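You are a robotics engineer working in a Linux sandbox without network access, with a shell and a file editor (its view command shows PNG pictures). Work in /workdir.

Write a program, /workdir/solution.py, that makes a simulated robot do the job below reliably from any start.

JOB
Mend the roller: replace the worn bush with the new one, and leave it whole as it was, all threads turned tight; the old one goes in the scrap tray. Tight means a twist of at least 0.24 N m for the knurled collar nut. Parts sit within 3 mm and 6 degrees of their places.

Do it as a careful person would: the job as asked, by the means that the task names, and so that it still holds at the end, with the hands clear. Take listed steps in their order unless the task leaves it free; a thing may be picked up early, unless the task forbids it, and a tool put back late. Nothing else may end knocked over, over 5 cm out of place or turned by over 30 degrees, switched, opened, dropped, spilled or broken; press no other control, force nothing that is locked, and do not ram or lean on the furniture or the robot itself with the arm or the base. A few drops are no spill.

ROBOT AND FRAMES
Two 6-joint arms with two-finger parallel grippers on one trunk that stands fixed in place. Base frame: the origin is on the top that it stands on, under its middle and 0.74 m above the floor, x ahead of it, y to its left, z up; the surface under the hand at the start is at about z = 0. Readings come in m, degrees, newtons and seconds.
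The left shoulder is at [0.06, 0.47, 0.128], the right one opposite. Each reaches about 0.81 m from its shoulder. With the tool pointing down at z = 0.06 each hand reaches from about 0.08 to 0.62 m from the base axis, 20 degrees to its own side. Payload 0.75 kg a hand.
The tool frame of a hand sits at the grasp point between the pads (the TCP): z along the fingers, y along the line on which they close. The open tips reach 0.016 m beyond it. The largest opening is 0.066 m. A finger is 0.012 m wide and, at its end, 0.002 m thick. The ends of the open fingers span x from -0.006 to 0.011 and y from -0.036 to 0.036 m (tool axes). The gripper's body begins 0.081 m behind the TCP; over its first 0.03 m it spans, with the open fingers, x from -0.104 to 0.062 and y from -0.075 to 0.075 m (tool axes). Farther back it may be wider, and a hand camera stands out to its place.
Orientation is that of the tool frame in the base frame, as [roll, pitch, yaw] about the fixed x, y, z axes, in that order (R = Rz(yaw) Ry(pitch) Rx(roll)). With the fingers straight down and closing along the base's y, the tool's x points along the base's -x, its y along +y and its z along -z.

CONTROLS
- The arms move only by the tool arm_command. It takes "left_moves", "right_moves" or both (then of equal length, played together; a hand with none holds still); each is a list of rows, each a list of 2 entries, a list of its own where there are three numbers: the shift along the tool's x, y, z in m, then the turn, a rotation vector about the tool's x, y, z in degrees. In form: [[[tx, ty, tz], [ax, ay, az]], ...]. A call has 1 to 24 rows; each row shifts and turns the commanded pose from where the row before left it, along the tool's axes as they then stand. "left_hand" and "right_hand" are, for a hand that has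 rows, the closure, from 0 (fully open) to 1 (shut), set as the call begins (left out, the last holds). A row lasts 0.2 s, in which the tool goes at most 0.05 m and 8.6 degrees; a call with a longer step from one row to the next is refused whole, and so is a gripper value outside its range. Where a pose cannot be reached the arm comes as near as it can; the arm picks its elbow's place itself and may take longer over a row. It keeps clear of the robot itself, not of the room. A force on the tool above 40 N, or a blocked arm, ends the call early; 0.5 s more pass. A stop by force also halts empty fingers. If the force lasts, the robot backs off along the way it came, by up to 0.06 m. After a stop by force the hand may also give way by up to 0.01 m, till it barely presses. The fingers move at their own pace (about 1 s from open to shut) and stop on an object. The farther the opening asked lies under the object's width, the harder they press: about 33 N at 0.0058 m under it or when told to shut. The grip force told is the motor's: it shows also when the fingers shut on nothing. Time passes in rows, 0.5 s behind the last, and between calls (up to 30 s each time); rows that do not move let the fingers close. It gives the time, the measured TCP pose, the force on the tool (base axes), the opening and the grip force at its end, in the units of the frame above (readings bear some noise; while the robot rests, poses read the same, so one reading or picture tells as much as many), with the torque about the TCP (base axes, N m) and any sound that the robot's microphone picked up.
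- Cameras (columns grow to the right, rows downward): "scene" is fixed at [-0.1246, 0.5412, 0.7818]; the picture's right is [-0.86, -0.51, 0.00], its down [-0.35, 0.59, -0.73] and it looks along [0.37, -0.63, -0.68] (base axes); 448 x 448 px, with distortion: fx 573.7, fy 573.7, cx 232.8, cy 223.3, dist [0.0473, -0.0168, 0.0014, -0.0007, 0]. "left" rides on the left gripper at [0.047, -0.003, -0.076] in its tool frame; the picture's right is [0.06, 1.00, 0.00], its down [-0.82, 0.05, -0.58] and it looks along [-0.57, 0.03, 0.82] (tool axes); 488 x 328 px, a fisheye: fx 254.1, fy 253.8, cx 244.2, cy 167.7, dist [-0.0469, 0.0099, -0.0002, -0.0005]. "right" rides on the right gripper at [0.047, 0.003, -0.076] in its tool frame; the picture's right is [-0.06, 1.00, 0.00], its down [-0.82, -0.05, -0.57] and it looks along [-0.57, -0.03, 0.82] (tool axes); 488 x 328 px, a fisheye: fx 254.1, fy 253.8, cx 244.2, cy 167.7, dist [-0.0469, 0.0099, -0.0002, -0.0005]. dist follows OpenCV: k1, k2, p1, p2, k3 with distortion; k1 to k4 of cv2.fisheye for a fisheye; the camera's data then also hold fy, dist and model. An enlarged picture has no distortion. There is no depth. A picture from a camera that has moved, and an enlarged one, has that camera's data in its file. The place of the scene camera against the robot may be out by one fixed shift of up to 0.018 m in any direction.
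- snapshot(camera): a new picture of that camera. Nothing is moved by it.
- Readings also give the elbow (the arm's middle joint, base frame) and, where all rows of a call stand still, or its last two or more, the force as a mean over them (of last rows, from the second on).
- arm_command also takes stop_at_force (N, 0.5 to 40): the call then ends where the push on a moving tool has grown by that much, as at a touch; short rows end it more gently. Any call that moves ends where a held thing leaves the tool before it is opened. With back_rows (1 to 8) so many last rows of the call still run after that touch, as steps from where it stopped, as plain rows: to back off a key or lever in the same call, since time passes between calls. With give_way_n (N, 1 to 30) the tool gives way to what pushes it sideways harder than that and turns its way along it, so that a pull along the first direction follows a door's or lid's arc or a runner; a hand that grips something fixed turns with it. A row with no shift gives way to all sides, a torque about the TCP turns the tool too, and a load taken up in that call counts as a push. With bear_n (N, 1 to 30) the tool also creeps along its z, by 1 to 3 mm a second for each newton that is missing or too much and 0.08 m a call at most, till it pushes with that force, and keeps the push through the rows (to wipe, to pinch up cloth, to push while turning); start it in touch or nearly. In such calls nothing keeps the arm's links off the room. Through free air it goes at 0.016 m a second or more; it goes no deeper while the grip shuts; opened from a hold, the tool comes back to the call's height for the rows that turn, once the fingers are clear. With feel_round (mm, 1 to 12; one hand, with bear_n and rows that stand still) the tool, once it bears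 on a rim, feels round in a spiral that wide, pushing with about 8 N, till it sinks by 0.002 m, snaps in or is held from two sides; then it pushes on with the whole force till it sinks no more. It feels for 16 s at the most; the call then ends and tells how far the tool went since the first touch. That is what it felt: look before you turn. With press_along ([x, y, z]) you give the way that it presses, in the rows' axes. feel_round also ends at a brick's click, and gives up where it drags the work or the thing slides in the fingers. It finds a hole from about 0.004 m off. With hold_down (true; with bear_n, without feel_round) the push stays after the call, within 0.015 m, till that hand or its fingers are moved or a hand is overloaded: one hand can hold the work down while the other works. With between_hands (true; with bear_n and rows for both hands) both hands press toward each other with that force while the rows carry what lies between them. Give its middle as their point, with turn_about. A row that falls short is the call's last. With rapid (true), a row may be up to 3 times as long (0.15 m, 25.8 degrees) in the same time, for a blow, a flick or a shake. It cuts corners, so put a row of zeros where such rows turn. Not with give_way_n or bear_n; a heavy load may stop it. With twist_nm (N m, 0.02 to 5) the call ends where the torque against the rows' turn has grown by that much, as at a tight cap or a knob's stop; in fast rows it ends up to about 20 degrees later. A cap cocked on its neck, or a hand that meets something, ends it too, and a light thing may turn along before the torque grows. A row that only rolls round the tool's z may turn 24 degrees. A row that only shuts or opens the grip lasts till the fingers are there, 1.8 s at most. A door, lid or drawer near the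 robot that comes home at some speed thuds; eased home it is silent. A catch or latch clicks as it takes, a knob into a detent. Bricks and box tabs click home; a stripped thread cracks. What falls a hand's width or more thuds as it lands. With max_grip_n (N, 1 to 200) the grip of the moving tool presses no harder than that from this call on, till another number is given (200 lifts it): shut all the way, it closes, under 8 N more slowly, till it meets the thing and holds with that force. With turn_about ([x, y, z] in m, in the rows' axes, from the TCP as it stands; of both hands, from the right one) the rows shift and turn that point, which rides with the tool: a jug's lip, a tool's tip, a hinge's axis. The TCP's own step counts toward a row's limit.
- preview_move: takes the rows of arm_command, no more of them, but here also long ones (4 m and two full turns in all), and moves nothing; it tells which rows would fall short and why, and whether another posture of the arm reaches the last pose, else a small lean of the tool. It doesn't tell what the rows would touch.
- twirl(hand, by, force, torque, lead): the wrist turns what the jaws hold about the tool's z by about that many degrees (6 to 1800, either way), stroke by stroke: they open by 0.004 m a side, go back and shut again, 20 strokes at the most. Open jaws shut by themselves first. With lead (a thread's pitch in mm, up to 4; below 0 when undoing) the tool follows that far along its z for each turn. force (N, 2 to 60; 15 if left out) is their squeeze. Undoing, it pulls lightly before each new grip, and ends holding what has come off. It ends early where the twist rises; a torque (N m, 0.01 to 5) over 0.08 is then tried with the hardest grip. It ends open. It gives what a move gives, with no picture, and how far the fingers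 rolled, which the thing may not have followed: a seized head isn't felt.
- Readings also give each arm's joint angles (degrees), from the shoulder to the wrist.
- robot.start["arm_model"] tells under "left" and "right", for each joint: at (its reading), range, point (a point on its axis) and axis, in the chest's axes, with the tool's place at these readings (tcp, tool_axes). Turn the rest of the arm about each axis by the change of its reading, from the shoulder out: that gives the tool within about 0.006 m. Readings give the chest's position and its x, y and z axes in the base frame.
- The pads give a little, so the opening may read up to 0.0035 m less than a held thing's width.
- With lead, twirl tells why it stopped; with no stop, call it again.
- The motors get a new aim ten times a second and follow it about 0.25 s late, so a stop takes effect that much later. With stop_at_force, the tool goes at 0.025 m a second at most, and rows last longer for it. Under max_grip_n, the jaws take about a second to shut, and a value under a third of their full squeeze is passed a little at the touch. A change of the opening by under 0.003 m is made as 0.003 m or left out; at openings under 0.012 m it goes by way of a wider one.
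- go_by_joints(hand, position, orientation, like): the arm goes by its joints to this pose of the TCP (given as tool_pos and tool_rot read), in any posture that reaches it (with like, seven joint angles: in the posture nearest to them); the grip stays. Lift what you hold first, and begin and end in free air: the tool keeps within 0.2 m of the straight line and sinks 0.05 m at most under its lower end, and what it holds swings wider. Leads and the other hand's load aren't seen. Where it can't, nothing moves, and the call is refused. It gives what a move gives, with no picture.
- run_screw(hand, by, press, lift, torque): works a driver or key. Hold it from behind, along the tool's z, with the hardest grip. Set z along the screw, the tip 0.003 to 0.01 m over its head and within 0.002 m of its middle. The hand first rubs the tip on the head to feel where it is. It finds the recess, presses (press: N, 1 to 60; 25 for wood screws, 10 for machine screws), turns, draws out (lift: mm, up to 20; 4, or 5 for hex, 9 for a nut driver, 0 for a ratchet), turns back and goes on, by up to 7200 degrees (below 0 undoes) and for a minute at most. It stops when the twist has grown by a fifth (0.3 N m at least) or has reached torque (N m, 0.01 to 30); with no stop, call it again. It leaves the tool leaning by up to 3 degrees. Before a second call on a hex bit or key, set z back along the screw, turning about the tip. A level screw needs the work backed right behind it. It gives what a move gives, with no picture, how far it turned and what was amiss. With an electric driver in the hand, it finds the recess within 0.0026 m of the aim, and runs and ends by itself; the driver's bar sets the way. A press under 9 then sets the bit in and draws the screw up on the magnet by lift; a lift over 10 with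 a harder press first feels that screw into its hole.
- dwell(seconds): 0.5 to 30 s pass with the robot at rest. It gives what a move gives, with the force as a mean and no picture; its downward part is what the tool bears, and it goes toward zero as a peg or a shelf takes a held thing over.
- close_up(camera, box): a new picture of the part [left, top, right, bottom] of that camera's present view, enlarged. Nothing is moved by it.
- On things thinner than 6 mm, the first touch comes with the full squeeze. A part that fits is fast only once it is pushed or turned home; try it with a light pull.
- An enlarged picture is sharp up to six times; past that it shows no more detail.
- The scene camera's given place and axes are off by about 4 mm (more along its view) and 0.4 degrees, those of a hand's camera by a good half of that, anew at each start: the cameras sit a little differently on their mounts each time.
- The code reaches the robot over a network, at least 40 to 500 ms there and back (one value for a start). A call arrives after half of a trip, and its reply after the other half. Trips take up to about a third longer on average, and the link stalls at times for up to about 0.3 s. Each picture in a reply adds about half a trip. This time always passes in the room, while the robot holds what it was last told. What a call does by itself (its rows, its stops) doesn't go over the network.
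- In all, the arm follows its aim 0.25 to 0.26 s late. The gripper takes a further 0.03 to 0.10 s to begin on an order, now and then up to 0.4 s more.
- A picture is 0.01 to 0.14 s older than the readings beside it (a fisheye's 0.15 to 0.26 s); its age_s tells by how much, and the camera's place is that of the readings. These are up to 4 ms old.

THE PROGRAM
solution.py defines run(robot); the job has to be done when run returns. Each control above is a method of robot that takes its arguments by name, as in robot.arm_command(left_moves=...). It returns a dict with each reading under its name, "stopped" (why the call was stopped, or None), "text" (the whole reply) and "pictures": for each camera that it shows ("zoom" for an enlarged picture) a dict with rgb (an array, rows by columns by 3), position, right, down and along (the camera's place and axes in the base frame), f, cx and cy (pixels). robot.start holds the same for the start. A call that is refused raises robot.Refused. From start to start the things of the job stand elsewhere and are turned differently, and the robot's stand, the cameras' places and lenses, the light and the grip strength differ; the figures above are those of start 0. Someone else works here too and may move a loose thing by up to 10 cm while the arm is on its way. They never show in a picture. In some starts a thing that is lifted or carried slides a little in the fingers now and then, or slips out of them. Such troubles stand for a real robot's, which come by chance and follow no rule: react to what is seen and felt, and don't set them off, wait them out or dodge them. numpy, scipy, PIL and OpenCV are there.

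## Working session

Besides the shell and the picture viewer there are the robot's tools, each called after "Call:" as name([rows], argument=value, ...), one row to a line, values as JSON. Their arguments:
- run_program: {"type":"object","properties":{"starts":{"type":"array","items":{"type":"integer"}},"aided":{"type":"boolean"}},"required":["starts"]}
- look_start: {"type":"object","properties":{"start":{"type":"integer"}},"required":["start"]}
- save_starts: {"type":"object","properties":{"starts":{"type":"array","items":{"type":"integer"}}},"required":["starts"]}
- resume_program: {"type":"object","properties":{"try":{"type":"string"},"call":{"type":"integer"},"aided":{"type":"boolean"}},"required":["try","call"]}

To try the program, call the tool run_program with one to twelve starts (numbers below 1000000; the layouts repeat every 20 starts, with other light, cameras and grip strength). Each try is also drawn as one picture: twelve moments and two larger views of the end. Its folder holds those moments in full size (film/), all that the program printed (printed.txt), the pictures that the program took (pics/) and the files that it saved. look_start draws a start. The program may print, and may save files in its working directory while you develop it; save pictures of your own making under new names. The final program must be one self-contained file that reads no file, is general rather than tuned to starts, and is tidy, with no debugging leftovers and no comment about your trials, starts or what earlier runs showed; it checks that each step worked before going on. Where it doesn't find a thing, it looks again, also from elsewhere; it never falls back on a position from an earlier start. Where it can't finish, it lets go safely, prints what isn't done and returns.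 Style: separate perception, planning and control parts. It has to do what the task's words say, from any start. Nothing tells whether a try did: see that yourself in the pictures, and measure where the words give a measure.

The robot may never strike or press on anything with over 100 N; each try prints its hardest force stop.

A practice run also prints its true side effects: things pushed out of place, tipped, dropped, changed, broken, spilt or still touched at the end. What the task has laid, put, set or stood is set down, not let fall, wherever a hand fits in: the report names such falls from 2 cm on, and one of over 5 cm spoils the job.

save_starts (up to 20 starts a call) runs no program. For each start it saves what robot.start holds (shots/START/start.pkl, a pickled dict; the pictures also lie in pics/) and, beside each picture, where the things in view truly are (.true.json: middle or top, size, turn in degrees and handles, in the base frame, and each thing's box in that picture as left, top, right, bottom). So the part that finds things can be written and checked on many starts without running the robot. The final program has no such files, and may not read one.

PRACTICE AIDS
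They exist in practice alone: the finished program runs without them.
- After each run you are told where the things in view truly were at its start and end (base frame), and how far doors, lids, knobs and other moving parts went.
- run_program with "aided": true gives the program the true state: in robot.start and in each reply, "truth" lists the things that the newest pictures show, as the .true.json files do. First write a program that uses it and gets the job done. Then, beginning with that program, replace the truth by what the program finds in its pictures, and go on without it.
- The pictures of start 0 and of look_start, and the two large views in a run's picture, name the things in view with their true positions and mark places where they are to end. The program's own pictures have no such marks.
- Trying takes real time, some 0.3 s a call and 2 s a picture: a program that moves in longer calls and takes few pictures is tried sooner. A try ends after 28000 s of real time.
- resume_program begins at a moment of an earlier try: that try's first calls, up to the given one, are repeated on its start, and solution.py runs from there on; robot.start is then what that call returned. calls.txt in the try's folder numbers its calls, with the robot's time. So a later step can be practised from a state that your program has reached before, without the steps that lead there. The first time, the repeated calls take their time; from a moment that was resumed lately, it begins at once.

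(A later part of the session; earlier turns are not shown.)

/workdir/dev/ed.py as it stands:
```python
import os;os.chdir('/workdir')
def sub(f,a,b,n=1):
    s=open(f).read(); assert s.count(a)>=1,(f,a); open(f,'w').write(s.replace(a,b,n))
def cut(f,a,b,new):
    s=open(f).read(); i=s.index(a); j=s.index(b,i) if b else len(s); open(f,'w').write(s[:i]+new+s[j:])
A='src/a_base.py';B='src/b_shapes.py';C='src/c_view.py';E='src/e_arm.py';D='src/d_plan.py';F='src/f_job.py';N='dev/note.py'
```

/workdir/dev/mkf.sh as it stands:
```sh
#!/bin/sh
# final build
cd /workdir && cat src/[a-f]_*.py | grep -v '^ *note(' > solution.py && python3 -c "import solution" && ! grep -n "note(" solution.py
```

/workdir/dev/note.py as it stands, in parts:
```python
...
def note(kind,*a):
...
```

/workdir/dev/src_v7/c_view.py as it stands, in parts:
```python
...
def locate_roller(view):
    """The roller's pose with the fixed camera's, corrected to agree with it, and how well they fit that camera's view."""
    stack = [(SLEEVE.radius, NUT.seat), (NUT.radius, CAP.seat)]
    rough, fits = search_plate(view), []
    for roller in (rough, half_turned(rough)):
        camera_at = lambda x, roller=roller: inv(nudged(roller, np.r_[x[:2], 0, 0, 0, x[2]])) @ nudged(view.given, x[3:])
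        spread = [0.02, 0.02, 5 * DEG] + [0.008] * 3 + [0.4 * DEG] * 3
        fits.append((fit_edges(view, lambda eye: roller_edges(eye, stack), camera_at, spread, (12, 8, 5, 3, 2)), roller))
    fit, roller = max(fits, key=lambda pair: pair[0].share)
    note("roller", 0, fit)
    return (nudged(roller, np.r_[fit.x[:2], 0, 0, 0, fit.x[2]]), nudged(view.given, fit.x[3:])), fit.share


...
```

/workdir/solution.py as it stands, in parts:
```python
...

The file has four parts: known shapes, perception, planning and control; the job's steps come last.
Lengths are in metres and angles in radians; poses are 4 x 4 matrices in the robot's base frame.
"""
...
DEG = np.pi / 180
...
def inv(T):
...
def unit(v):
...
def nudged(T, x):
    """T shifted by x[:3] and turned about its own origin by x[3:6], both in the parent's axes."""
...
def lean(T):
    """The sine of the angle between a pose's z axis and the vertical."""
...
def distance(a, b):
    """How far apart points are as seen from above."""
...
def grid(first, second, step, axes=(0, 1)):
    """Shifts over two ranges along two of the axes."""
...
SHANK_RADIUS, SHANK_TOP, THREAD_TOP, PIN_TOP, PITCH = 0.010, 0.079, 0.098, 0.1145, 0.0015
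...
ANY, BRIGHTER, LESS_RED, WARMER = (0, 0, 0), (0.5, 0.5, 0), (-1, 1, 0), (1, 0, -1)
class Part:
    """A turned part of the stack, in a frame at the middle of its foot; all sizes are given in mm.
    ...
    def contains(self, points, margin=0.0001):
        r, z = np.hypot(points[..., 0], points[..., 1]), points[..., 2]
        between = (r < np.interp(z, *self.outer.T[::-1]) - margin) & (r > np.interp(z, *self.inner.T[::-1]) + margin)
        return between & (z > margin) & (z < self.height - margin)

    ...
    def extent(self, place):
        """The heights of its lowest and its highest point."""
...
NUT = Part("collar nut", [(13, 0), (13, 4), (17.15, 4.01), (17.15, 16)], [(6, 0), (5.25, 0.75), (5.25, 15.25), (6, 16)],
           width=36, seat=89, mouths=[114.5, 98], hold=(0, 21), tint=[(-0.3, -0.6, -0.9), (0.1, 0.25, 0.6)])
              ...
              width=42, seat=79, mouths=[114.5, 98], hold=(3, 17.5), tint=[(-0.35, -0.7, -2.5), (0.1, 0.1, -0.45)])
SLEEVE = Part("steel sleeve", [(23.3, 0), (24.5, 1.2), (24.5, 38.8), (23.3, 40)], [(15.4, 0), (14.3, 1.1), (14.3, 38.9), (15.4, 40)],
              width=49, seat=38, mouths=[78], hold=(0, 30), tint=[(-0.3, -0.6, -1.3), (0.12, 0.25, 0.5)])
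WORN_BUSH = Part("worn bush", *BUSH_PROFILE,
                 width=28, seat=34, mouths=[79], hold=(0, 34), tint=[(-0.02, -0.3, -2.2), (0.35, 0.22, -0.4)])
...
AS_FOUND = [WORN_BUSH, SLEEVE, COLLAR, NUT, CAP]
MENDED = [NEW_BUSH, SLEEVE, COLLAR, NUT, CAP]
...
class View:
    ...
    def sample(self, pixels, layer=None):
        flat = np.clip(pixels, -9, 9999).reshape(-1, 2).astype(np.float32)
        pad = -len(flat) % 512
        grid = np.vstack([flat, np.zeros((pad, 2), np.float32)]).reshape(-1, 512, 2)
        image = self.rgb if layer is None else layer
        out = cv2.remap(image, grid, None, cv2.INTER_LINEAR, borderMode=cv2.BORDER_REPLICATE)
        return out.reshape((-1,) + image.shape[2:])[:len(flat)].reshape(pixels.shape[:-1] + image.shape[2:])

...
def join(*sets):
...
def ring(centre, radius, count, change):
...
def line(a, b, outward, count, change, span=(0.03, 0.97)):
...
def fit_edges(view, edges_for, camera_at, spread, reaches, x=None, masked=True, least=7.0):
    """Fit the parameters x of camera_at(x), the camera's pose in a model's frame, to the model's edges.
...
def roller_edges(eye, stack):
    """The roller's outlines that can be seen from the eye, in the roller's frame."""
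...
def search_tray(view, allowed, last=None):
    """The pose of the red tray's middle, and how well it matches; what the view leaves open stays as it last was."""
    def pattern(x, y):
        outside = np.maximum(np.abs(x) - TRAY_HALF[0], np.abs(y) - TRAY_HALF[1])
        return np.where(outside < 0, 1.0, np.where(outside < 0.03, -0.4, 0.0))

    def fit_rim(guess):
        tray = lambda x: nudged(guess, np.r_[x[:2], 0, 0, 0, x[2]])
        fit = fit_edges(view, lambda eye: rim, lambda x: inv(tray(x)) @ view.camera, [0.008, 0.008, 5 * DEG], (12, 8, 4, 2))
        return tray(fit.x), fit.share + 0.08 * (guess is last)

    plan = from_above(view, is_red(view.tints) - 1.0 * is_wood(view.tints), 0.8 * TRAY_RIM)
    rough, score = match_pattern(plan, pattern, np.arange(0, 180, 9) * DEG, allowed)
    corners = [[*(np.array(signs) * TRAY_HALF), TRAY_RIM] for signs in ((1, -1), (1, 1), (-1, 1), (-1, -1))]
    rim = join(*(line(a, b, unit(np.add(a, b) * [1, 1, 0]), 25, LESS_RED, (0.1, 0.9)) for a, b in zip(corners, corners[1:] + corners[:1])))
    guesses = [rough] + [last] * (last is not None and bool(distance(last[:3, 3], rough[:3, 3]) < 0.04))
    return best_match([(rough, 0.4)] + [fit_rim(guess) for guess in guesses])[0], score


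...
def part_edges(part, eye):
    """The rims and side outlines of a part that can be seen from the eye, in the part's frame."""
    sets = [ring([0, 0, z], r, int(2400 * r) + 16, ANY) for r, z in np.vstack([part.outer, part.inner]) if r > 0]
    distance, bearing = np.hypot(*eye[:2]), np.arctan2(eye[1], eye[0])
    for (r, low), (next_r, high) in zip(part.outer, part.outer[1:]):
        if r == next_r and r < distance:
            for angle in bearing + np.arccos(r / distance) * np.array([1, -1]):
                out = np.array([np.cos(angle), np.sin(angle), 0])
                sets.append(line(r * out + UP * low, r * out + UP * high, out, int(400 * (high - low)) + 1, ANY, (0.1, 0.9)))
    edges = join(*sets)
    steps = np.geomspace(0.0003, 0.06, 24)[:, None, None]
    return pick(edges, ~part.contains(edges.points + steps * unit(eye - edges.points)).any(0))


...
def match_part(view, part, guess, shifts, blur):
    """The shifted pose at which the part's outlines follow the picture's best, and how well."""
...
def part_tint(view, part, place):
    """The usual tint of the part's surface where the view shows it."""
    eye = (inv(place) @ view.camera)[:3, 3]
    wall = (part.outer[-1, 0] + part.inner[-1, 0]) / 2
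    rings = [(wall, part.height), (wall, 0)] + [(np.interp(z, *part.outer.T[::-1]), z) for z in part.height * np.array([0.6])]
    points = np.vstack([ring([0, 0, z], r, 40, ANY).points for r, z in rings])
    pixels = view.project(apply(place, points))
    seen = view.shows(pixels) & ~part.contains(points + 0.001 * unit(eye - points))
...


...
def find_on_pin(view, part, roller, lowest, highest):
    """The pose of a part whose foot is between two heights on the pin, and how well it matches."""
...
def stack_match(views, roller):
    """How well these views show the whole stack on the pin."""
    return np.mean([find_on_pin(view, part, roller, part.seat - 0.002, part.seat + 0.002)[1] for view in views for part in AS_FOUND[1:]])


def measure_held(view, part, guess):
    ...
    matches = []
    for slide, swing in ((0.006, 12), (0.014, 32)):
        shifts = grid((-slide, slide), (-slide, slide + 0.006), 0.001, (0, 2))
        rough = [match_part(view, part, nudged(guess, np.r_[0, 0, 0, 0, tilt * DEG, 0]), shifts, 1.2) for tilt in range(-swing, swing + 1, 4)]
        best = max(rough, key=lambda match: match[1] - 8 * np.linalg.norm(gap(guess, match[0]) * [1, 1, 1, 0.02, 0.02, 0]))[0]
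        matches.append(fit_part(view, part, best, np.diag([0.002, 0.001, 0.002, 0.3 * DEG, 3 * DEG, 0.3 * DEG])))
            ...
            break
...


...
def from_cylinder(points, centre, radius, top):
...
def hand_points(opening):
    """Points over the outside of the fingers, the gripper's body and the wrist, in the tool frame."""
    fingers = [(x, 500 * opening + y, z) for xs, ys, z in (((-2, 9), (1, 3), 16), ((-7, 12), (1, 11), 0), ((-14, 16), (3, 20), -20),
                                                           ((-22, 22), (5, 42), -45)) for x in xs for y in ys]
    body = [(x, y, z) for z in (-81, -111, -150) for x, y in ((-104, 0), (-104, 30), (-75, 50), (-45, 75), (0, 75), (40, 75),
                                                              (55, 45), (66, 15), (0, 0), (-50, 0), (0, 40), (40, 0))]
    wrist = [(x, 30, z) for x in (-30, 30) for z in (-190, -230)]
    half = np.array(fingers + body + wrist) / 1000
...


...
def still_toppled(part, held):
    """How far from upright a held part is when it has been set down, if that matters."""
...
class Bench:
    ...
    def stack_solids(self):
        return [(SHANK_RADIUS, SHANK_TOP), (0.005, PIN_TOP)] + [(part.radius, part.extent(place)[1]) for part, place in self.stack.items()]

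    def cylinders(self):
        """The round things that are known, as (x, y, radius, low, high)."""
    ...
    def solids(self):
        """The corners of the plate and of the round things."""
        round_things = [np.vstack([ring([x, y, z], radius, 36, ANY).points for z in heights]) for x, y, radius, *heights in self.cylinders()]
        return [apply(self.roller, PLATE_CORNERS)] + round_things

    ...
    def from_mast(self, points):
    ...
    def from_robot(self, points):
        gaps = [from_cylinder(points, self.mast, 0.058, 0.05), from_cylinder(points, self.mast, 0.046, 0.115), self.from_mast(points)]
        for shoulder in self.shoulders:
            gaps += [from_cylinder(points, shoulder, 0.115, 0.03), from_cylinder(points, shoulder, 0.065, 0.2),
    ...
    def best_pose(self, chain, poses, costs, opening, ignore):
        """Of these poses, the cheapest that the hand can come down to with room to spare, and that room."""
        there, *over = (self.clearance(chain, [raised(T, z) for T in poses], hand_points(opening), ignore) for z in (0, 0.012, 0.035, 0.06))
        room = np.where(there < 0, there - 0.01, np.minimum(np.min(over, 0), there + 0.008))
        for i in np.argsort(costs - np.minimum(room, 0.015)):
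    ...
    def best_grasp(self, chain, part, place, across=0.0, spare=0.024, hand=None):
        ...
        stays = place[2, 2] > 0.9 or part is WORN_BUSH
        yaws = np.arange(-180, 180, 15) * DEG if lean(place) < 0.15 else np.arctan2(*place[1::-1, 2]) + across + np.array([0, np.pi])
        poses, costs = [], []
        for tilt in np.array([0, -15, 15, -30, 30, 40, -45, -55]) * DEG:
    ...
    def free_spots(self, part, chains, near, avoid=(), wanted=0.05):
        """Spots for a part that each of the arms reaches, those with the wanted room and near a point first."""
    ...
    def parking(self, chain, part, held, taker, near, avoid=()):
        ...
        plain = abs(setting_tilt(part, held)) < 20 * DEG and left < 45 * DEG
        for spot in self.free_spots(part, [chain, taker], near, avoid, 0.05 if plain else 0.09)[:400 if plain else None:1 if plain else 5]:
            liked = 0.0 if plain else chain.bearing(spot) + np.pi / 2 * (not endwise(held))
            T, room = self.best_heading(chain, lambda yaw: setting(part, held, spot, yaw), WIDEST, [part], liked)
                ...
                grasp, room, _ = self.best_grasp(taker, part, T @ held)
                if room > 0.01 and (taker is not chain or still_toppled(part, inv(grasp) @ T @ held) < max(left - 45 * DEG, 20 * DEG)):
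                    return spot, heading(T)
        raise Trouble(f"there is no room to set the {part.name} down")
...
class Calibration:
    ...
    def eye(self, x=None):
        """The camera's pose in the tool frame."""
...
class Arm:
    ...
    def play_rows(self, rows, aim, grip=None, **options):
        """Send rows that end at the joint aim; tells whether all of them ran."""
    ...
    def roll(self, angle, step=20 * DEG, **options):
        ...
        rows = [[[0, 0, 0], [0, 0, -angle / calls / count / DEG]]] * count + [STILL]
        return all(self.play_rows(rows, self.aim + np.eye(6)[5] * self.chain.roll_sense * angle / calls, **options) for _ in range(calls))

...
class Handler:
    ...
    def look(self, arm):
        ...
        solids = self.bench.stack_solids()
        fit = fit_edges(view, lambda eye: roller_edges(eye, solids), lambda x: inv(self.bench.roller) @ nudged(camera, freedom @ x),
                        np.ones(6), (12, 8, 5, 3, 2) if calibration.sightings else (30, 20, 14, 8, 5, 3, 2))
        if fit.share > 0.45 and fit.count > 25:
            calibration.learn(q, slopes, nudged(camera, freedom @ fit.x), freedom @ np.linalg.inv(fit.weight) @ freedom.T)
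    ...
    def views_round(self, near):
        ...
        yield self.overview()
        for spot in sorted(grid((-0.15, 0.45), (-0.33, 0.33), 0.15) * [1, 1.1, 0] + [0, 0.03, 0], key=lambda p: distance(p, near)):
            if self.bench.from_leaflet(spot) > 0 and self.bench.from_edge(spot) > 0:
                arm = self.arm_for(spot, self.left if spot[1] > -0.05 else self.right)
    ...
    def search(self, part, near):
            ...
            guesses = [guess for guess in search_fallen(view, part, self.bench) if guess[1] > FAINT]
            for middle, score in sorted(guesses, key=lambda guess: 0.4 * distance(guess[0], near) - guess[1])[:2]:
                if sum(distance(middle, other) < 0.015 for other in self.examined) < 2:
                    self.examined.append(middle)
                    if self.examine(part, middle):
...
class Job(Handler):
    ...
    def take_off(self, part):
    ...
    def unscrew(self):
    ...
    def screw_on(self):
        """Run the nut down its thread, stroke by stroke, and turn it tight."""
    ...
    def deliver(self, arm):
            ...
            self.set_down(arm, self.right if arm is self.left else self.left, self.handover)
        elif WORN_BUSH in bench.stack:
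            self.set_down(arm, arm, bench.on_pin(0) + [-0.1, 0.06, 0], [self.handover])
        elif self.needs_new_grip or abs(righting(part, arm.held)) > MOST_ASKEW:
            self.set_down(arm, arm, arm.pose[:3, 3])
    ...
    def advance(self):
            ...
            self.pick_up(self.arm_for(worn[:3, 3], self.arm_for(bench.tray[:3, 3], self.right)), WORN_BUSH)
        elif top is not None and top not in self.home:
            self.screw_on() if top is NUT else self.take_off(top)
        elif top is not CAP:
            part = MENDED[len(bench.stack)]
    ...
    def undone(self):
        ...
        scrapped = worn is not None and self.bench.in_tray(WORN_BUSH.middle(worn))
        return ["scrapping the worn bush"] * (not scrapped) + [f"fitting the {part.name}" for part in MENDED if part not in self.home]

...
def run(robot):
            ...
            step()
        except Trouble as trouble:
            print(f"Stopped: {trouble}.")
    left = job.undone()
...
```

```bash
cd /workdir; for n in 224 553 775 783 822 922 936 966 1008 1026 1070 1075 1362 1504 1530 2052; do sed -n ${n}p solution.py; done | head -0; cat > /tmp/e1.py <<'EOF'
exec(open('/workdir/dev/ed.py').read())
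# shadowed names
sub(C,"""    distance, bearing = np.hypot(*eye[:2]), np.arctan2(eye[1], eye[0])""","""    away, bearing = np.hypot(*eye[:2]), np.arctan2(eye[1], eye[0])""")
sub(C,"if r == next_r and r < distance:","if r == next_r and r < away:")
sub(C,"np.arccos(r / distance)","np.arccos(r / away)")
sub(B,"        between = (r < np","        in_wall = (r < np");sub(B,"return between & (z","return in_wall & (z")
sub(C,"        grid = np.vstack([flat,","        rows = np.vstack([flat,");sub(C,"cv2.remap(image, grid,","cv2.remap(image, rows,")
sub(F,"""            for middle, score in sorted(guesses, key=lambda guess: 0.4 * distance(guess[0], near) - guess[1])[:2]:
                note("guess", part, middle, score)
""","""            for middle, _ in sorted(guesses, key=lambda guess: 0.4 * distance(guess[0], near) - guess[1])[:2]:
                note("guess", part, middle, _)
""")
# long lines
sub(B,'''SLEEVE = Part("steel sleeve", [(23.3, 0), (24.5, 1.2), (24.5, 38.8), (23.3, 40)], [(15.4, 0)''','''SLEEVE = Part("steel sleeve", [(23.3, 0), (24.5, 1.2), (24.5, 38.8), (23.3, 40)],
              [(15.4, 0)''')
sub(C,"""    rim = join(*(line(a, b, unit(np.add(a, b) * [1, 1, 0]), 25, LESS_RED, (0.1, 0.9)) for a, b in zip(corners, corners[1:] + corners[:1])))""",
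"""    rim = join(*(line(a, b, unit(np.add(a, b) * [1, 1, 0]), 25, LESS_RED, (0.1, 0.9))
                 for a, b in zip(corners, corners[1:] + corners[:1])))""")
sub(C,"""    return np.mean([find_on_pin(view, part, roller, part.seat - 0.002, part.seat + 0.002)[1] for view in views for part in AS_FOUND[1:]])""",
"""    return np.mean([find_on_pin(view, part, roller, part.seat - 0.002, part.seat + 0.002)[1]
                    for view in views for part in AS_FOUND[1:]])""")
sub(C,"""        rough = [match_part(view, part, nudged(guess, np.r_[0, 0, 0, 0, tilt * DEG, 0]), shifts, 1.2) for tilt in range(-swing, swing + 1, 4)]""",
"""        rough = [match_part(view, part, nudged(guess, np.r_[0, 0, 0, 0, tilt * DEG, 0]), shifts, 1.2)
                 for tilt in range(-swing, swing + 1, 4)]""")
sub(C,"""    rings = [(wall, part.height), (wall, 0)] + [(np.interp(z, *part.outer.T[::-1]), z) for z in part.height * np.array([0.6])]""",
"""    waist = 0.6 * part.height
    rings = [(wall, part.height), (wall, 0), (np.interp(waist, *part.outer.T[::-1]), waist)]""")
sub(C,"""    note("roller", 0, fit)
""","")
sub(D,"""    fingers = [(x, 500 * opening + y, z) for xs, ys, z in (((-2, 9), (1, 3), 16), ((-7, 12), (1, 11), 0), ((-14, 16), (3, 20), -20),
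                                                           ((-22, 22), (5, 42), -45)) for x in xs for y in ys]
    body = [(x, y, z) for z in (-81, -111, -150) for x, y in ((-104, 0), (-104, 30), (-75, 50), (-45, 75), (0, 75), (40, 75),
                                                              (55, 45), (66, 15), (0, 0), (-50, 0), (0, 40), (40, 0))]
""","""    finger_sections = ((-2, 9), (1, 3), 16), ((-7, 12), (1, 11), 0), ((-14, 16), (3, 20), -20), ((-22, 22), (5, 42), -45)
    body_section = [(-104, 0), (-104, 30), (-75, 50), (-45, 75), (0, 75), (40, 75), (55, 45), (66, 15),
                    (0, 0), (-50, 0), (0, 40), (40, 0)]
    fingers = [(x, 500 * opening + y, z) for xs, ys, z in finger_sections for x in xs for y in ys]
    body = [(x, y, z) for z in (-81, -111, -150) for x, y in body_section]
""")
sub(D,"""        return [(SHANK_RADIUS, SHANK_TOP), (0.005, PIN_TOP)] + [(part.radius, part.extent(place)[1]) for part, place in self.stack.items()]""",
"""        \"\"\"The pin and the parts on it, as (radius, top).\"\"\"
        parts = [(part.radius, part.extent(place)[1]) for part, place in self.stack.items()]
        return [(SHANK_RADIUS, SHANK_TOP), (0.005, PIN_TOP)] + parts""")
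sub(D,"""        round_things = [np.vstack([ring([x, y, z], radius, 36, ANY).points for z in heights]) for x, y, radius, *heights in self.cylinders()]""",
"""        round_things = [np.vstack([ring([x, y, z], radius, 36, ANY).points for z in heights])
                        for x, y, radius, *heights in self.cylinders()]""")
sub(D,"""from_cylinder(points, self.mast, 0.046, 0.115), self.from_mast(points)]""","""from_cylinder(points, self.mast, 0.046, 0.115),
                self.from_mast(points)]""")
sub(D,"""hand_points(opening), ignore) for z in (0, 0.012, 0.035, 0.06))""","""hand_points(opening), ignore)
                        for z in (0, 0.012, 0.035, 0.06))""")
sub(D,"""        yaws = np.arange(-180, 180, 15) * DEG if lean(place) < 0.15 else np.arctan2(*place[1::-1, 2]) + across + np.array([0, np.pi])
""","""        along_its_axis = np.arctan2(*place[1::-1, 2]) + np.array([0, np.pi])
        yaws = np.arange(-180, 180, 15) * DEG if lean(place) < 0.15 else along_its_axis + across
""")
sub(D,"""        for spot in self.free_spots(part, [chain, taker], near, avoid, 0.05 if plain else 0.09)[:400 if plain else None:1 if plain else 5]:
""","""        spots = self.free_spots(part, [chain, taker], near, avoid, 0.05 if plain else 0.09)
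        for spot in spots[:400] if plain else spots[::5]:
""")
sub(D,"""                if room > 0.01 and (taker is not chain or still_toppled(part, inv(grasp) @ T @ held) < max(left - 45 * DEG, 20 * DEG)):
""","""                enough = max(left - 45 * DEG, 20 * DEG)
                if room > 0.01 and (taker is not chain or still_toppled(part, inv(grasp) @ T @ held) < enough):
""")
sub(E,"""        return all(self.play_rows(rows, self.aim + np.eye(6)[5] * self.chain.roll_sense * angle / calls, **options) for _ in range(calls))""",
"""        change = np.eye(6)[5] * self.chain.roll_sense * angle / calls
        return all(self.play_rows(rows, self.aim + change, **options) for _ in range(calls))""")
sub(F,"""        fit = fit_edges(view, lambda eye: roller_edges(eye, solids), lambda x: inv(self.bench.roller) @ nudged(camera, freedom @ x),
""","""        fit = fit_edges(view, lambda eye: roller_edges(eye, solids),
                        lambda x: inv(self.bench.roller) @ nudged(camera, freedom @ x),
""")
sub(F,"""        for spot in sorted(grid((-0.15, 0.45), (-0.33, 0.33), 0.15) * [1, 1.1, 0] + [0, 0.03, 0], key=lambda p: distance(p, near)):
""","""        spots = grid((-0.15, 0.45), (-0.33, 0.33), 0.15) * [1, 1.1, 0] + [0, 0.03, 0]
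        for spot in spots[np.argsort(distance(spots, near))]:
""")
sub(F,"""        return ["scrapping the worn bush"] * (not scrapped) + [f"fitting the {part.name}" for part in MENDED if part not in self.home]""",
"""        unfitted = [f"fitting the {part.name}" for part in MENDED if part not in self.home]
        return unfitted if scrapped else ["scrapping the worn bush"] + unfitted""")
sub(F,"""        elif WORN_BUSH in bench.stack:
            self.unscrew() if top is NUT else self.take_off(top)
""","""        elif WORN_BUSH in bench.stack and top is NUT:
            self.unscrew()
        elif WORN_BUSH in bench.stack:
            self.take_off(top)
""")
sub(F,"""        elif top is not None and top not in self.home:
            self.screw_on() if top is NUT else self.take_off(top)
""","""        elif top is NUT and top not in self.home:
            self.screw_on()
        elif top is not None and top not in self.home:
            self.take_off(top)
""")
sub(F,"""        except Trouble as trouble:
            print(f"Stopped: {trouble}.")""","""        except Exception as error:  # whatever ends the work, the hands are still brought clear
            note("STOPPED", __import__("traceback").format_exc())
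            print(f"Stopped: {error}.")""")
s=open(B).read().rstrip('\n')+'\n\n';open(B,'w').write(s)
s=open(D).read().lstrip('\n');open(D,'w').write('\n\n'+s)
EOF
python3 /tmp/e1.py; sh dev/mkf.sh; python3 dev/lint.py; grep -n -B4 -A4 "^# Perception\|^# Planning\|^# Control\|^# Known" solution.py | grep -v "# ---" | cut -c1-80
```

```text
long lines []
blank runs [] 2112
115-        x += step
116-    return x, (J * w[:, None]).T @ (J * w[:, None])
117-
119:# Known shapes
121-
122-# The roller, in a frame on the table under its pin, with y toward the big b
123-PLATE_HALF, PLATE_Y, PLATE_RIM, PLATE_FOOT = 0.0998, (-0.0698, 0.1798), 0.01
--
232-MENDED = [NEW_BUSH, SLEEVE, COLLAR, NUT, CAP]
233-
234-
236:# Perception
238-
239-POSSIBLE, FAINT, CLEAR, GOOD, SURE = 0.25, 0.34, 0.42, 0.48, 0.6  # how well
240-
--
799-    return np.mean(view.shows(pixels) * view.sample(pixels, np.float32(~view
800-
801-
803:# Planning
805-
806-HOVER = 0.055
807-TILTS = (-55 * DEG, 40 * DEG)  # how far the hand can tilt, back and forth, 
--
1132-                   + 1e-5 * np.cos(yaws[run[1]]))
1133-        return yaws[i], yaws[j]
1134-
1136:# Control
1138-
1139-STILL = [[0, 0, 0], [0, 0, 0]]
1140-MOST_ROLL, MOST_SWING = 157 * DEG, 165 * DEG
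```

```bash
cd /workdir; cat > /tmp/e1.py <<'EOF'
exec(open('/workdir/dev/ed.py').read())
for f in (B,C,D,E,F):
    s=open(f).read().strip('\n');open(f,'w').write('\n\n'+s+'\n')
s=open(A).read().strip('\n');open(A,'w').write(s+'\n')
sub(A,"""The file has four parts: known shapes, perception, planning and control; the job's steps come last.
""","""After some geometry the file holds the known shapes, then perception, planning and control, then the handling of
loose parts that puts those three together, and last the job's own steps.
""")
EOF
python3 /tmp/e1.py; sh dev/mkf.sh; python3 dev/lint.py; head -12 solution.py; tail -32 solution.py; grep -n "truth\|open(\|pickle\|import" solution.py; md5sum solution.py
```

```text
long lines []
blank runs [] 2115
"""Mend the bending roller: take its stack apart, swap the bush and build it up again.

After some geometry the file holds the known shapes, then perception, planning and control, then the handling of
loose parts that puts those three together, and last the job's own steps.
Lengths are in metres and angles in radians; poses are 4 x 4 matrices in the robot's base frame.
"""
from collections import Counter, namedtuple
from functools import cached_property

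import cv2
import numpy as np
from scipy.spatial.transform import Rotation
                    trouble = None
                if not self.advance():
                    return
            except Trouble as error:
                print(f"Trouble: {error}.")
                trouble = error
                troubles[str(error)] += 1
                if troubles[str(error)] >= MOST_REPEATS:
                    raise

    def finish(self):
        """Leave the hands empty and clear of everything."""
        for arm in self.arms:
            for _ in range(5):
                if arm.part is not None and arm.part not in self.bench.stack:
                    self.set_down(arm, arm, arm.pose[:3, 3])
            if arm.part is None or arm.part in self.bench.stack:
                self.let_go(arm)
            if arm.pose[2, 3] < 0.15:
                self.withdraw(arm, 0.16 - arm.pose[2, 3])
            self.rest(arm)


def run(robot):
    job = Job(robot)
    for step in (job.mend, job.finish):
        try:
            step()
        except Exception as error:  # whatever ends the work, the hands are still brought clear
            print(f"Stopped: {error}.")
    left = job.undone()
    print("Not done: " + ", ".join(left) + "." if left else "The roller is mended and the worn bush is in the scrap tray.")
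7:from collections import Counter, namedtuple
8:from functools import cached_property
10:import cv2
11:import numpy as np
12:from scipy.spatial.transform import Rotation
fd906404bd9551831dfa21debac6f6ad  solution.py
```

Call:
run_program(starts=[1000,1001,1002,1003,1004,1005,1006,1007,1008,1009,1010,1011])

```text
start 1000: the program ran to its end; ended at 1176 s after 566 calls; force stops 1, the hardest at 40 N; side effects: none; picture: runs/045_start1000/film.png
truly, at the start (base frame, m): new bush middle [0.161, 0.047, 0.022], turned -64.0 degrees; steel sleeve middle [0.29, 0.15, 0.058], turned -90.0 degrees; thrust collar middle [0.29, 0.15, 0.084], turned -90.0 degrees; knurled collar nut middle [0.29, 0.15, 0.097], turned -90.0 degrees; grease nipple cap middle [0.29, 0.15, 0.113], turned -90.0 degrees; scrap tray top [0.31, -0.2, 0.004], turned -93.0 degrees; scrap tray middle [0.31, -0.2, 0.018], turned -93.0 degrees; roller leaflet middle [0.515, 0.05, 0.133], turned -90.0 degrees
truly, at the end (base frame, m): steel sleeve middle [0.291, 0.149, 0.058], turned -88.0 degrees; thrust collar middle [0.29, 0.15, 0.084], turned -91.0 degrees; knurled collar nut middle [0.29, 0.15, 0.097], turned 118.0 degrees; grease nipple cap middle [0.29, 0.15, 0.113], turned -90.0 degrees; worn bush middle [0.315, -0.201, 0.026], turned -94.0 degrees; scrap tray top [0.31, -0.2, 0.004], turned -93.0 degrees; scrap tray middle [0.31, -0.2, 0.018], turned -93.0 degrees
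Trouble: the left arm was stopped on its way.
The roller is mended and the worn bush is in the scrap tray.

start 1001: the program ran to its end; ended at 1151 s after 527 calls; force stops 0; side effects: none; picture: runs/045_start1001/film.png
truly, at the start (base frame, m): new bush middle [0.175, -0.054, 0.022], turned 128.0 degrees; steel sleeve middle [0.09, 0.15, 0.058], turned -90.0 degrees; thrust collar middle [0.09, 0.15, 0.084], turned -90.0 degrees; knurled collar nut middle [0.09, 0.15, 0.097], turned -90.0 degrees; grease nipple cap middle [0.09, 0.15, 0.113], turned -90.0 degrees; scrap tray top [0.11, -0.2, 0.004], turned -93.0 degrees; roller leaflet middle [0.366, 0.134, 0.133], turned -92.0 degrees
truly, at the end (base frame, m): steel sleeve middle [0.09, 0.15, 0.058], turned -83.0 degrees; thrust collar middle [0.09, 0.15, 0.084], turned -105.0 degrees; knurled collar nut middle [0.09, 0.15, 0.097], turned 117.0 degrees; grease nipple cap middle [0.09, 0.15, 0.113], turned -90.0 degrees; worn bush middle [0.11, -0.199, 0.026], turned -79.0 degrees; scrap tray top [0.11, -0.2, 0.004], turned -93.0 degrees; roller leaflet middle [0.366, 0.134, 0.133], turned -92.0 degrees; scrap tray middle [0.11, -0.2, 0.018], turned -93.0 degrees
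Trouble: the new bush slipped from the left hand.
The roller is mended and the worn bush is in the scrap tray.

start 1002: the program ran to its end; ended at 935 s after 503 calls; force stops 0; side effects: none; picture: runs/045_start1002/film.png
truly, at the start (base frame, m): new bush middle [0.143, 0.058, 0.022], turned -60.0 degrees; steel sleeve middle [0.09, 0.15, 0.058], turned -90.0 degrees; thrust collar middle [0.09, 0.15, 0.084], turned -90.0 degrees; knurled collar nut middle [0.09, 0.15, 0.097], turned -90.0 degrees; grease nipple cap middle [0.09, 0.15, 0.113], turned -90.0 degrees; scrap tray top [0.11, -0.2, 0.004], turned -93.0 degrees; roller leaflet middle [0.351, 0.188, 0.133], turned -90.0 degrees
truly, at the end (base frame, m): steel sleeve middle [0.09, 0.15, 0.058], turned -150.0 degrees; thrust collar middle [0.09, 0.15, 0.084], turned -90.0 degrees; knurled collar nut middle [0.09, 0.15, 0.097], turned 108.0 degrees; grease nipple cap middle [0.09, 0.15, 0.113], turned -90.0 degrees; worn bush middle [0.112, -0.199, 0.026], turned -91.0 degrees; scrap tray top [0.11, -0.2, 0.004], turned -93.0 degrees; roller leaflet middle [0.351, 0.188, 0.133], turned -90.0 degrees; scrap tray middle [0.11, -0.2, 0.018], turned -93.0 degrees
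The roller is mended and the worn bush is in the scrap tray.

start 1003: the program ran to its end; ended at 1155 s after 541 calls; force stops 0; side effects: none; picture: runs/045_start1003/film.png
truly, at the start (base frame, m): new bush middle [0.321, -0.043, 0.022], turned 41.0 degrees; steel sleeve middle [0.24, 0.1, 0.058], turned -90.0 degrees; thrust collar middle [0.24, 0.1, 0.084], turned -90.0 degrees; knurled collar nut middle [0.24, 0.1, 0.097], turned -90.0 degrees; grease nipple cap middle [0.24, 0.1, 0.113], turned -90.0 degrees; scrap tray top [0.222, -0.172, 0.004], turned 178.0 degrees; roller leaflet middle [0.508, 0.067, 0.133], turned -91.0 degrees; scrap tray middle [0.222, -0.172, 0.018], turned 178.0 degrees
truly, at the end (base frame, m): steel sleeve middle [0.24, 0.101, 0.058], turned -83.0 degrees; thrust collar middle [0.24, 0.099, 0.084], turned -90.0 degrees; knurled collar nut middle [0.24, 0.1, 0.097], turned 124.0 degrees; grease nipple cap middle [0.24, 0.1, 0.113], turned -90.0 degrees; worn bush middle [0.204, -0.173, 0.026], turned -90.0 degrees; scrap tray top [0.222, -0.172, 0.004], turned 178.0 degrees; scrap tray middle [0.222, -0.172, 0.018], turned 178.0 degrees
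The roller is mended and the worn bush is in the scrap tray.

start 1004: the program ran to its end; ended at 921 s after 490 calls; force stops 0; side effects: none; picture: runs/045_start1004/film.png
truly, at the start (base frame, m): new bush middle [0.207, 0.016, 0.022], turned -170.0 degrees; steel sleeve middle [0.19, 0.15, 0.058], turned -90.0 degrees; thrust collar middle [0.19, 0.15, 0.084], turned -90.0 degrees; knurled collar nut middle [0.19, 0.15, 0.097], turned -90.0 degrees; grease nipple cap middle [0.19, 0.15, 0.113], turned -90.0 degrees; scrap tray top [0.21, -0.2, 0.004], turned -93.0 degrees; roller leaflet middle [0.423, 0.083, 0.133], turned -100.0 degrees; scrap tray middle [0.21, -0.2, 0.018], turned -93.0 degrees
truly, at the end (base frame, m): steel sleeve middle [0.19, 0.15, 0.058], turned -86.0 degrees; thrust collar middle [0.19, 0.149, 0.084], turned -91.0 degrees; knurled collar nut middle [0.19, 0.15, 0.097], turned 115.0 degrees; grease nipple cap middle [0.19, 0.15, 0.113], turned -91.0 degrees; worn bush middle [0.211, -0.201, 0.026], turned -91.0 degrees; scrap tray top [0.21, -0.2, 0.004], turned -93.0 degrees; scrap tray middle [0.21, -0.2, 0.018], turned -93.0 degrees; roller leaflet middle [0.423, 0.083, 0.133], turned -100.0 degrees
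The roller is mended and the worn bush is in the scrap tray.

start 1005: the program ran to its end; ended at 1143 s after 527 calls; force stops 0; side effects: none; picture: runs/045_start1005/film.png
truly, at the start (base frame, m): new bush middle [0.141, 0.07, 0.022], turned 142.0 degrees; steel sleeve middle [0.29, 0.15, 0.058], turned -90.0 degrees; thrust collar middle [0.29, 0.15, 0.084], turned -90.0 degrees; knurled collar nut middle [0.29, 0.15, 0.097], turned -90.0 degrees; grease nipple cap middle [0.29, 0.15, 0.113], turned -90.0 degrees; worn bush middle [0.29, 0.15, 0.056], turned -90.0 degrees; scrap tray top [0.31, -0.2, 0.004], turned -93.0 degrees; roller leaflet middle [0.526, 0.053, 0.133], turned -90.0 degrees; scrap tray middle [0.31, -0.2, 0.018], turned -93.0 degrees
truly, at the end (base frame, m): steel sleeve middle [0.29, 0.15, 0.058], turned -86.0 degrees; thrust collar middle [0.29, 0.15, 0.084], turned -90.0 degrees; knurled collar nut middle [0.29, 0.15, 0.097], turned 103.0 degrees; grease nipple cap middle [0.29, 0.15, 0.113], turned -90.0 degrees; worn bush middle [0.312, -0.198, 0.026], turned -91.0 degrees; scrap tray top [0.31, -0.2, 0.004], turned -93.0 degrees; scrap tray middle [0.31, -0.2, 0.018], turned -93.0 degrees
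The roller is mended and the worn bush is in the scrap tray.

start 1006: the program ran to its end; ended at 1256 s after 558 calls; force stops 0; side effects: none; picture: runs/045_start1006/film.png
truly, at the start (base frame, m): new bush middle [0.253, -0.179, 0.022], turned -76.0 degrees; steel sleeve middle [0.29, 0.05, 0.058], turned -90.0 degrees; thrust collar middle [0.29, 0.05, 0.084], turned -90.0 degrees; knurled collar nut middle [0.29, 0.05, 0.097], turned -90.0 degrees; grease nipple cap middle [0.29, 0.05, 0.113], turned -90.0 degrees; scrap tray top [0.31, -0.3, 0.004], turned -93.0 degrees; scrap tray middle [0.31, -0.3, 0.018], turned -93.0 degrees; roller leaflet middle [0.513, 0.032, 0.133], turned -101.0 degrees
truly, at the end (base frame, m): steel sleeve middle [0.291, 0.049, 0.058], turned -89.0 degrees; thrust collar middle [0.29, 0.049, 0.084], turned -90.0 degrees; knurled collar nut middle [0.29, 0.05, 0.097], turned 65.0 degrees; grease nipple cap middle [0.29, 0.05, 0.113], turned -90.0 degrees; worn bush middle [0.31, -0.299, 0.026], turned -91.0 degrees; scrap tray top [0.31, -0.3, 0.004], turned -93.0 degrees; scrap tray middle [0.31, -0.3, 0.018], turned -93.0 degrees
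The roller is mended and the worn bush is in the scrap tray.

start 1007: the program ran to its end; ended at 1052 s after 528 calls; force stops 0; side effects: none; picture: runs/045_start1007/film.png
truly, at the start (base frame, m): new bush middle [0.073, -0.077, 0.022], turned -123.0 degrees; steel sleeve middle [0.24, 0.05, 0.058], turned -90.0 degrees; thrust collar middle [0.24, 0.05, 0.084], turned -90.0 degrees; knurled collar nut middle [0.24, 0.05, 0.097], turned -90.0 degrees; grease nipple cap middle [0.24, 0.05, 0.113], turned -90.0 degrees; scrap tray top [0.303, -0.175, 0.004], turned -71.0 degrees; roller leaflet middle [0.47, 0.176, 0.133], turned -94.0 degrees; scrap tray middle [0.303, -0.175, 0.018], turned -71.0 degrees
truly, at the end (base frame, m): steel sleeve middle [0.24, 0.049, 0.058], turned -88.0 degrees; thrust collar middle [0.24, 0.049, 0.084], turned -90.0 degrees; knurled collar nut middle [0.24, 0.05, 0.097], turned -119.0 degrees; grease nipple cap middle [0.24, 0.05, 0.113], turned -90.0 degrees; worn bush middle [0.303, -0.175, 0.026], turned -98.0 degrees; scrap tray top [0.303, -0.175, 0.004], turned -71.0 degrees; roller leaflet middle [0.47, 0.176, 0.133], turned -94.0 degrees; scrap tray middle [0.303, -0.175, 0.018], turned -71.0 degrees
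Trouble: the worn bush slipped from the left hand.
Trouble: the worn bush slipped from the left hand.
The roller is mended and the worn bush is in the scrap tray.

start 1008: the program ran to its end; ended at 983 s after 523 calls; force stops 0; side effects: none; picture: runs/045_start1008/film.png
truly, at the start (base frame, m): new bush middle [0.285, 0.043, 0.022], turned -103.0 degrees; steel sleeve middle [0.29, 0.15, 0.058], turned -90.0 degrees; thrust collar middle [0.29, 0.15, 0.084], turned -90.0 degrees; knurled collar nut middle [0.29, 0.15, 0.097], turned -90.0 degrees; grease nipple cap middle [0.29, 0.15, 0.113], turned -90.0 degrees; scrap tray top [0.31, -0.2, 0.004], turned -93.0 degrees; roller leaflet middle [0.525, 0.242, 0.133], turned -92.0 degrees; scrap tray middle [0.31, -0.2, 0.018], turned -93.0 degrees
truly, at the end (base frame, m): steel sleeve middle [0.29, 0.149, 0.058], turned -89.0 degrees; thrust collar middle [0.29, 0.15, 0.084], turned -91.0 degrees; knurled collar nut middle [0.29, 0.15, 0.097], turned 118.0 degrees; grease nipple cap middle [0.29, 0.15, 0.113], turned -89.0 degrees; worn bush middle [0.308, -0.198, 0.026], turned -91.0 degrees; scrap tray top [0.31, -0.2, 0.004], turned -93.0 degrees; scrap tray middle [0.31, -0.2, 0.018], turned -93.0 degrees; roller leaflet middle [0.525, 0.242, 0.133], turned -92.0 degrees
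The roller is mended and the worn bush is in the scrap tray.

start 1009: the program ran to its end; ended at 1175 s after 565 calls; force stops 1, the hardest at 40 N; side effects: none; picture: runs/045_start1009/film.png
truly, at the start (base frame, m): new bush middle [0.22, 0.006, 0.022], turned 33.0 degrees; steel sleeve middle [0.19, 0.15, 0.058], turned -90.0 degrees; thrust collar middle [0.19, 0.15, 0.084], turned -90.0 degrees; knurled collar nut middle [0.19, 0.15, 0.097], turned -90.0 degrees; grease nipple cap middle [0.19, 0.15, 0.113], turned -90.0 degrees; scrap tray top [0.21, -0.2, 0.004], turned -93.0 degrees; roller leaflet middle [0.421, 0.244, 0.133], turned -86.0 degrees; scrap tray middle [0.21, -0.2, 0.018], turned -93.0 degrees
truly, at the end (base frame, m): steel sleeve middle [0.19, 0.15, 0.058], turned -86.0 degrees; thrust collar middle [0.19, 0.15, 0.084], turned -90.0 degrees; knurled collar nut middle [0.19, 0.15, 0.097], turned -121.0 degrees; grease nipple cap middle [0.19, 0.15, 0.113], turned -91.0 degrees; worn bush middle [0.21, -0.195, 0.026], turned -91.0 degrees; scrap tray top [0.21, -0.2, 0.004], turned -93.0 degrees; roller leaflet middle [0.421, 0.244, 0.133], turned -86.0 degrees; scrap tray middle [0.21, -0.2, 0.018], turned -93.0 degrees
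Trouble: the fingers missed the collar nut.
Trouble: the left arm was stopped on its way.
The roller is mended and the worn bush is in the scrap tray.

start 1010: the program ran to its end; ended at 959 s after 524 calls; force stops 0; side effects: none; picture: runs/045_start1010/film.png
truly, at the start (base frame, m): new bush middle [0.278, -0.052, 0.022], turned -94.0 degrees; steel sleeve middle [0.24, 0.1, 0.058], turned -90.0 degrees; thrust collar middle [0.24, 0.1, 0.084], turned -90.0 degrees; knurled collar nut middle [0.24, 0.1, 0.097], turned -90.0 degrees; grease nipple cap middle [0.24, 0.1, 0.113], turned -90.0 degrees; scrap tray top [0.26, -0.25, 0.004], turned -93.0 degrees; roller leaflet middle [0.478, 0.095, 0.133], turned -90.0 degrees; scrap tray middle [0.26, -0.25, 0.018], turned -93.0 degrees
truly, at the end (base frame, m): steel sleeve middle [0.241, 0.1, 0.058], turned -87.0 degrees; thrust collar middle [0.24, 0.099, 0.084], turned -90.0 degrees; knurled collar nut middle [0.24, 0.1, 0.097], turned 99.0 degrees; grease nipple cap middle [0.24, 0.1, 0.113], turned -90.0 degrees; worn bush middle [0.261, -0.249, 0.026], turned -91.0 degrees; scrap tray top [0.26, -0.25, 0.004], turned -93.0 degrees; scrap tray middle [0.26, -0.25, 0.018], turned -93.0 degrees
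Trouble: the collar nut slipped from the left hand.
Trouble: the collar nut slipped from the left hand.
The roller is mended and the worn bush is in the scrap tray.

start 1011: the program ran to its end; ended at 997 s after 528 calls; force stops 0; side effects: none; picture: runs/045_start1011/film.png
truly, at the start (base frame, m): new bush middle [0.194, -0.011, 0.022], turned -125.0 degrees; steel sleeve middle [0.29, 0.15, 0.058], turned -90.0 degrees; thrust collar middle [0.29, 0.15, 0.084], turned -90.0 degrees; knurled collar nut middle [0.29, 0.15, 0.097], turned -90.0 degrees; grease nipple cap middle [0.29, 0.15, 0.113], turned -90.0 degrees; scrap tray top [0.31, -0.2, 0.004], turned -93.0 degrees; scrap tray middle [0.31, -0.2, 0.018], turned -93.0 degrees; roller leaflet middle [0.56, 0.204, 0.133], turned -90.0 degrees
truly, at the end (base frame, m): steel sleeve middle [0.29, 0.149, 0.058], turned -86.0 degrees; thrust collar middle [0.29, 0.149, 0.084], turned -94.0 degrees; knurled collar nut middle [0.29, 0.15, 0.097], turned 104.0 degrees; grease nipple cap middle [0.29, 0.15, 0.113], turned -90.0 degrees; worn bush middle [0.311, -0.201, 0.026], turned -91.0 degrees; scrap tray top [0.31, -0.2, 0.004], turned -93.0 degrees; scrap tray middle [0.31, -0.2, 0.018], turned -93.0 degrees; roller leaflet middle [0.56, 0.204, 0.133], turned -90.0 degrees
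The roller is mended and the worn bush is in the scrap tray.
```

```bash
cd /workdir; cp solution.py dev/final_v1.py; cp -r src dev/src_v8; ls runs/045_start1000 runs/045_start1000/pics | head -30; cat runs/045_start1000/printed.txt; grep -v "arm_command$\|snapshot$" runs/045_start1000/calls.txt runs/045_start1009/calls.txt | head; ls runs/045_start1000/pics | wc -l; ls runs/045_start1000/pics/*.json | head -2 | xargs cat | head -c 1500
```

```text
runs/045_start1000:
calls.txt
film
film.png
pics
printed.txt
solution.py

runs/045_start1000/pics:
000_left.json
000_left.png
000_right.json
000_right.png
000_scene.json
000_scene.png
006_scene.json
006_scene.png
008_left.json
008_left.png
011_left.json
011_left.png
013_left.json
013_left.png
017_left.json
017_left.png
020_left.json
020_left.png
025_left.json
025_left.png
028_left.json
Trouble: the left arm was stopped on its way.
The roller is mended and the worn bush is in the scrap tray.
192
{"position": [0.2474, 0.1963, 0.3472], "right": [-0.0569, 0.9983, 0.0079], "down": [0.8209, 0.0423, 0.5694], "along": [0.5682, 0.0389, -0.822], "f": 254.1, "cx": 244.2, "cy": 167.7, "fy": 253.8, "dist": [-0.0469, 0.0099, -0.0002, -0.0005], "model": "fisheye", "age_s": 0.235}{"position": [0.2377, -0.0548, 0.3478], "right": [0.0587, 0.9982, -0.0107], "down": [0.8217, -0.0422, 0.5683], "along": [0.5669, -0.0422, -0.8227], "f": 254.1, "cx": 244.2, "cy": 167.7, "fy": 253.8, "dist": [-0.0469, 0.0099, -0.0002, -0.0005], "model": "fisheye", "age_s": 0.167}
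```

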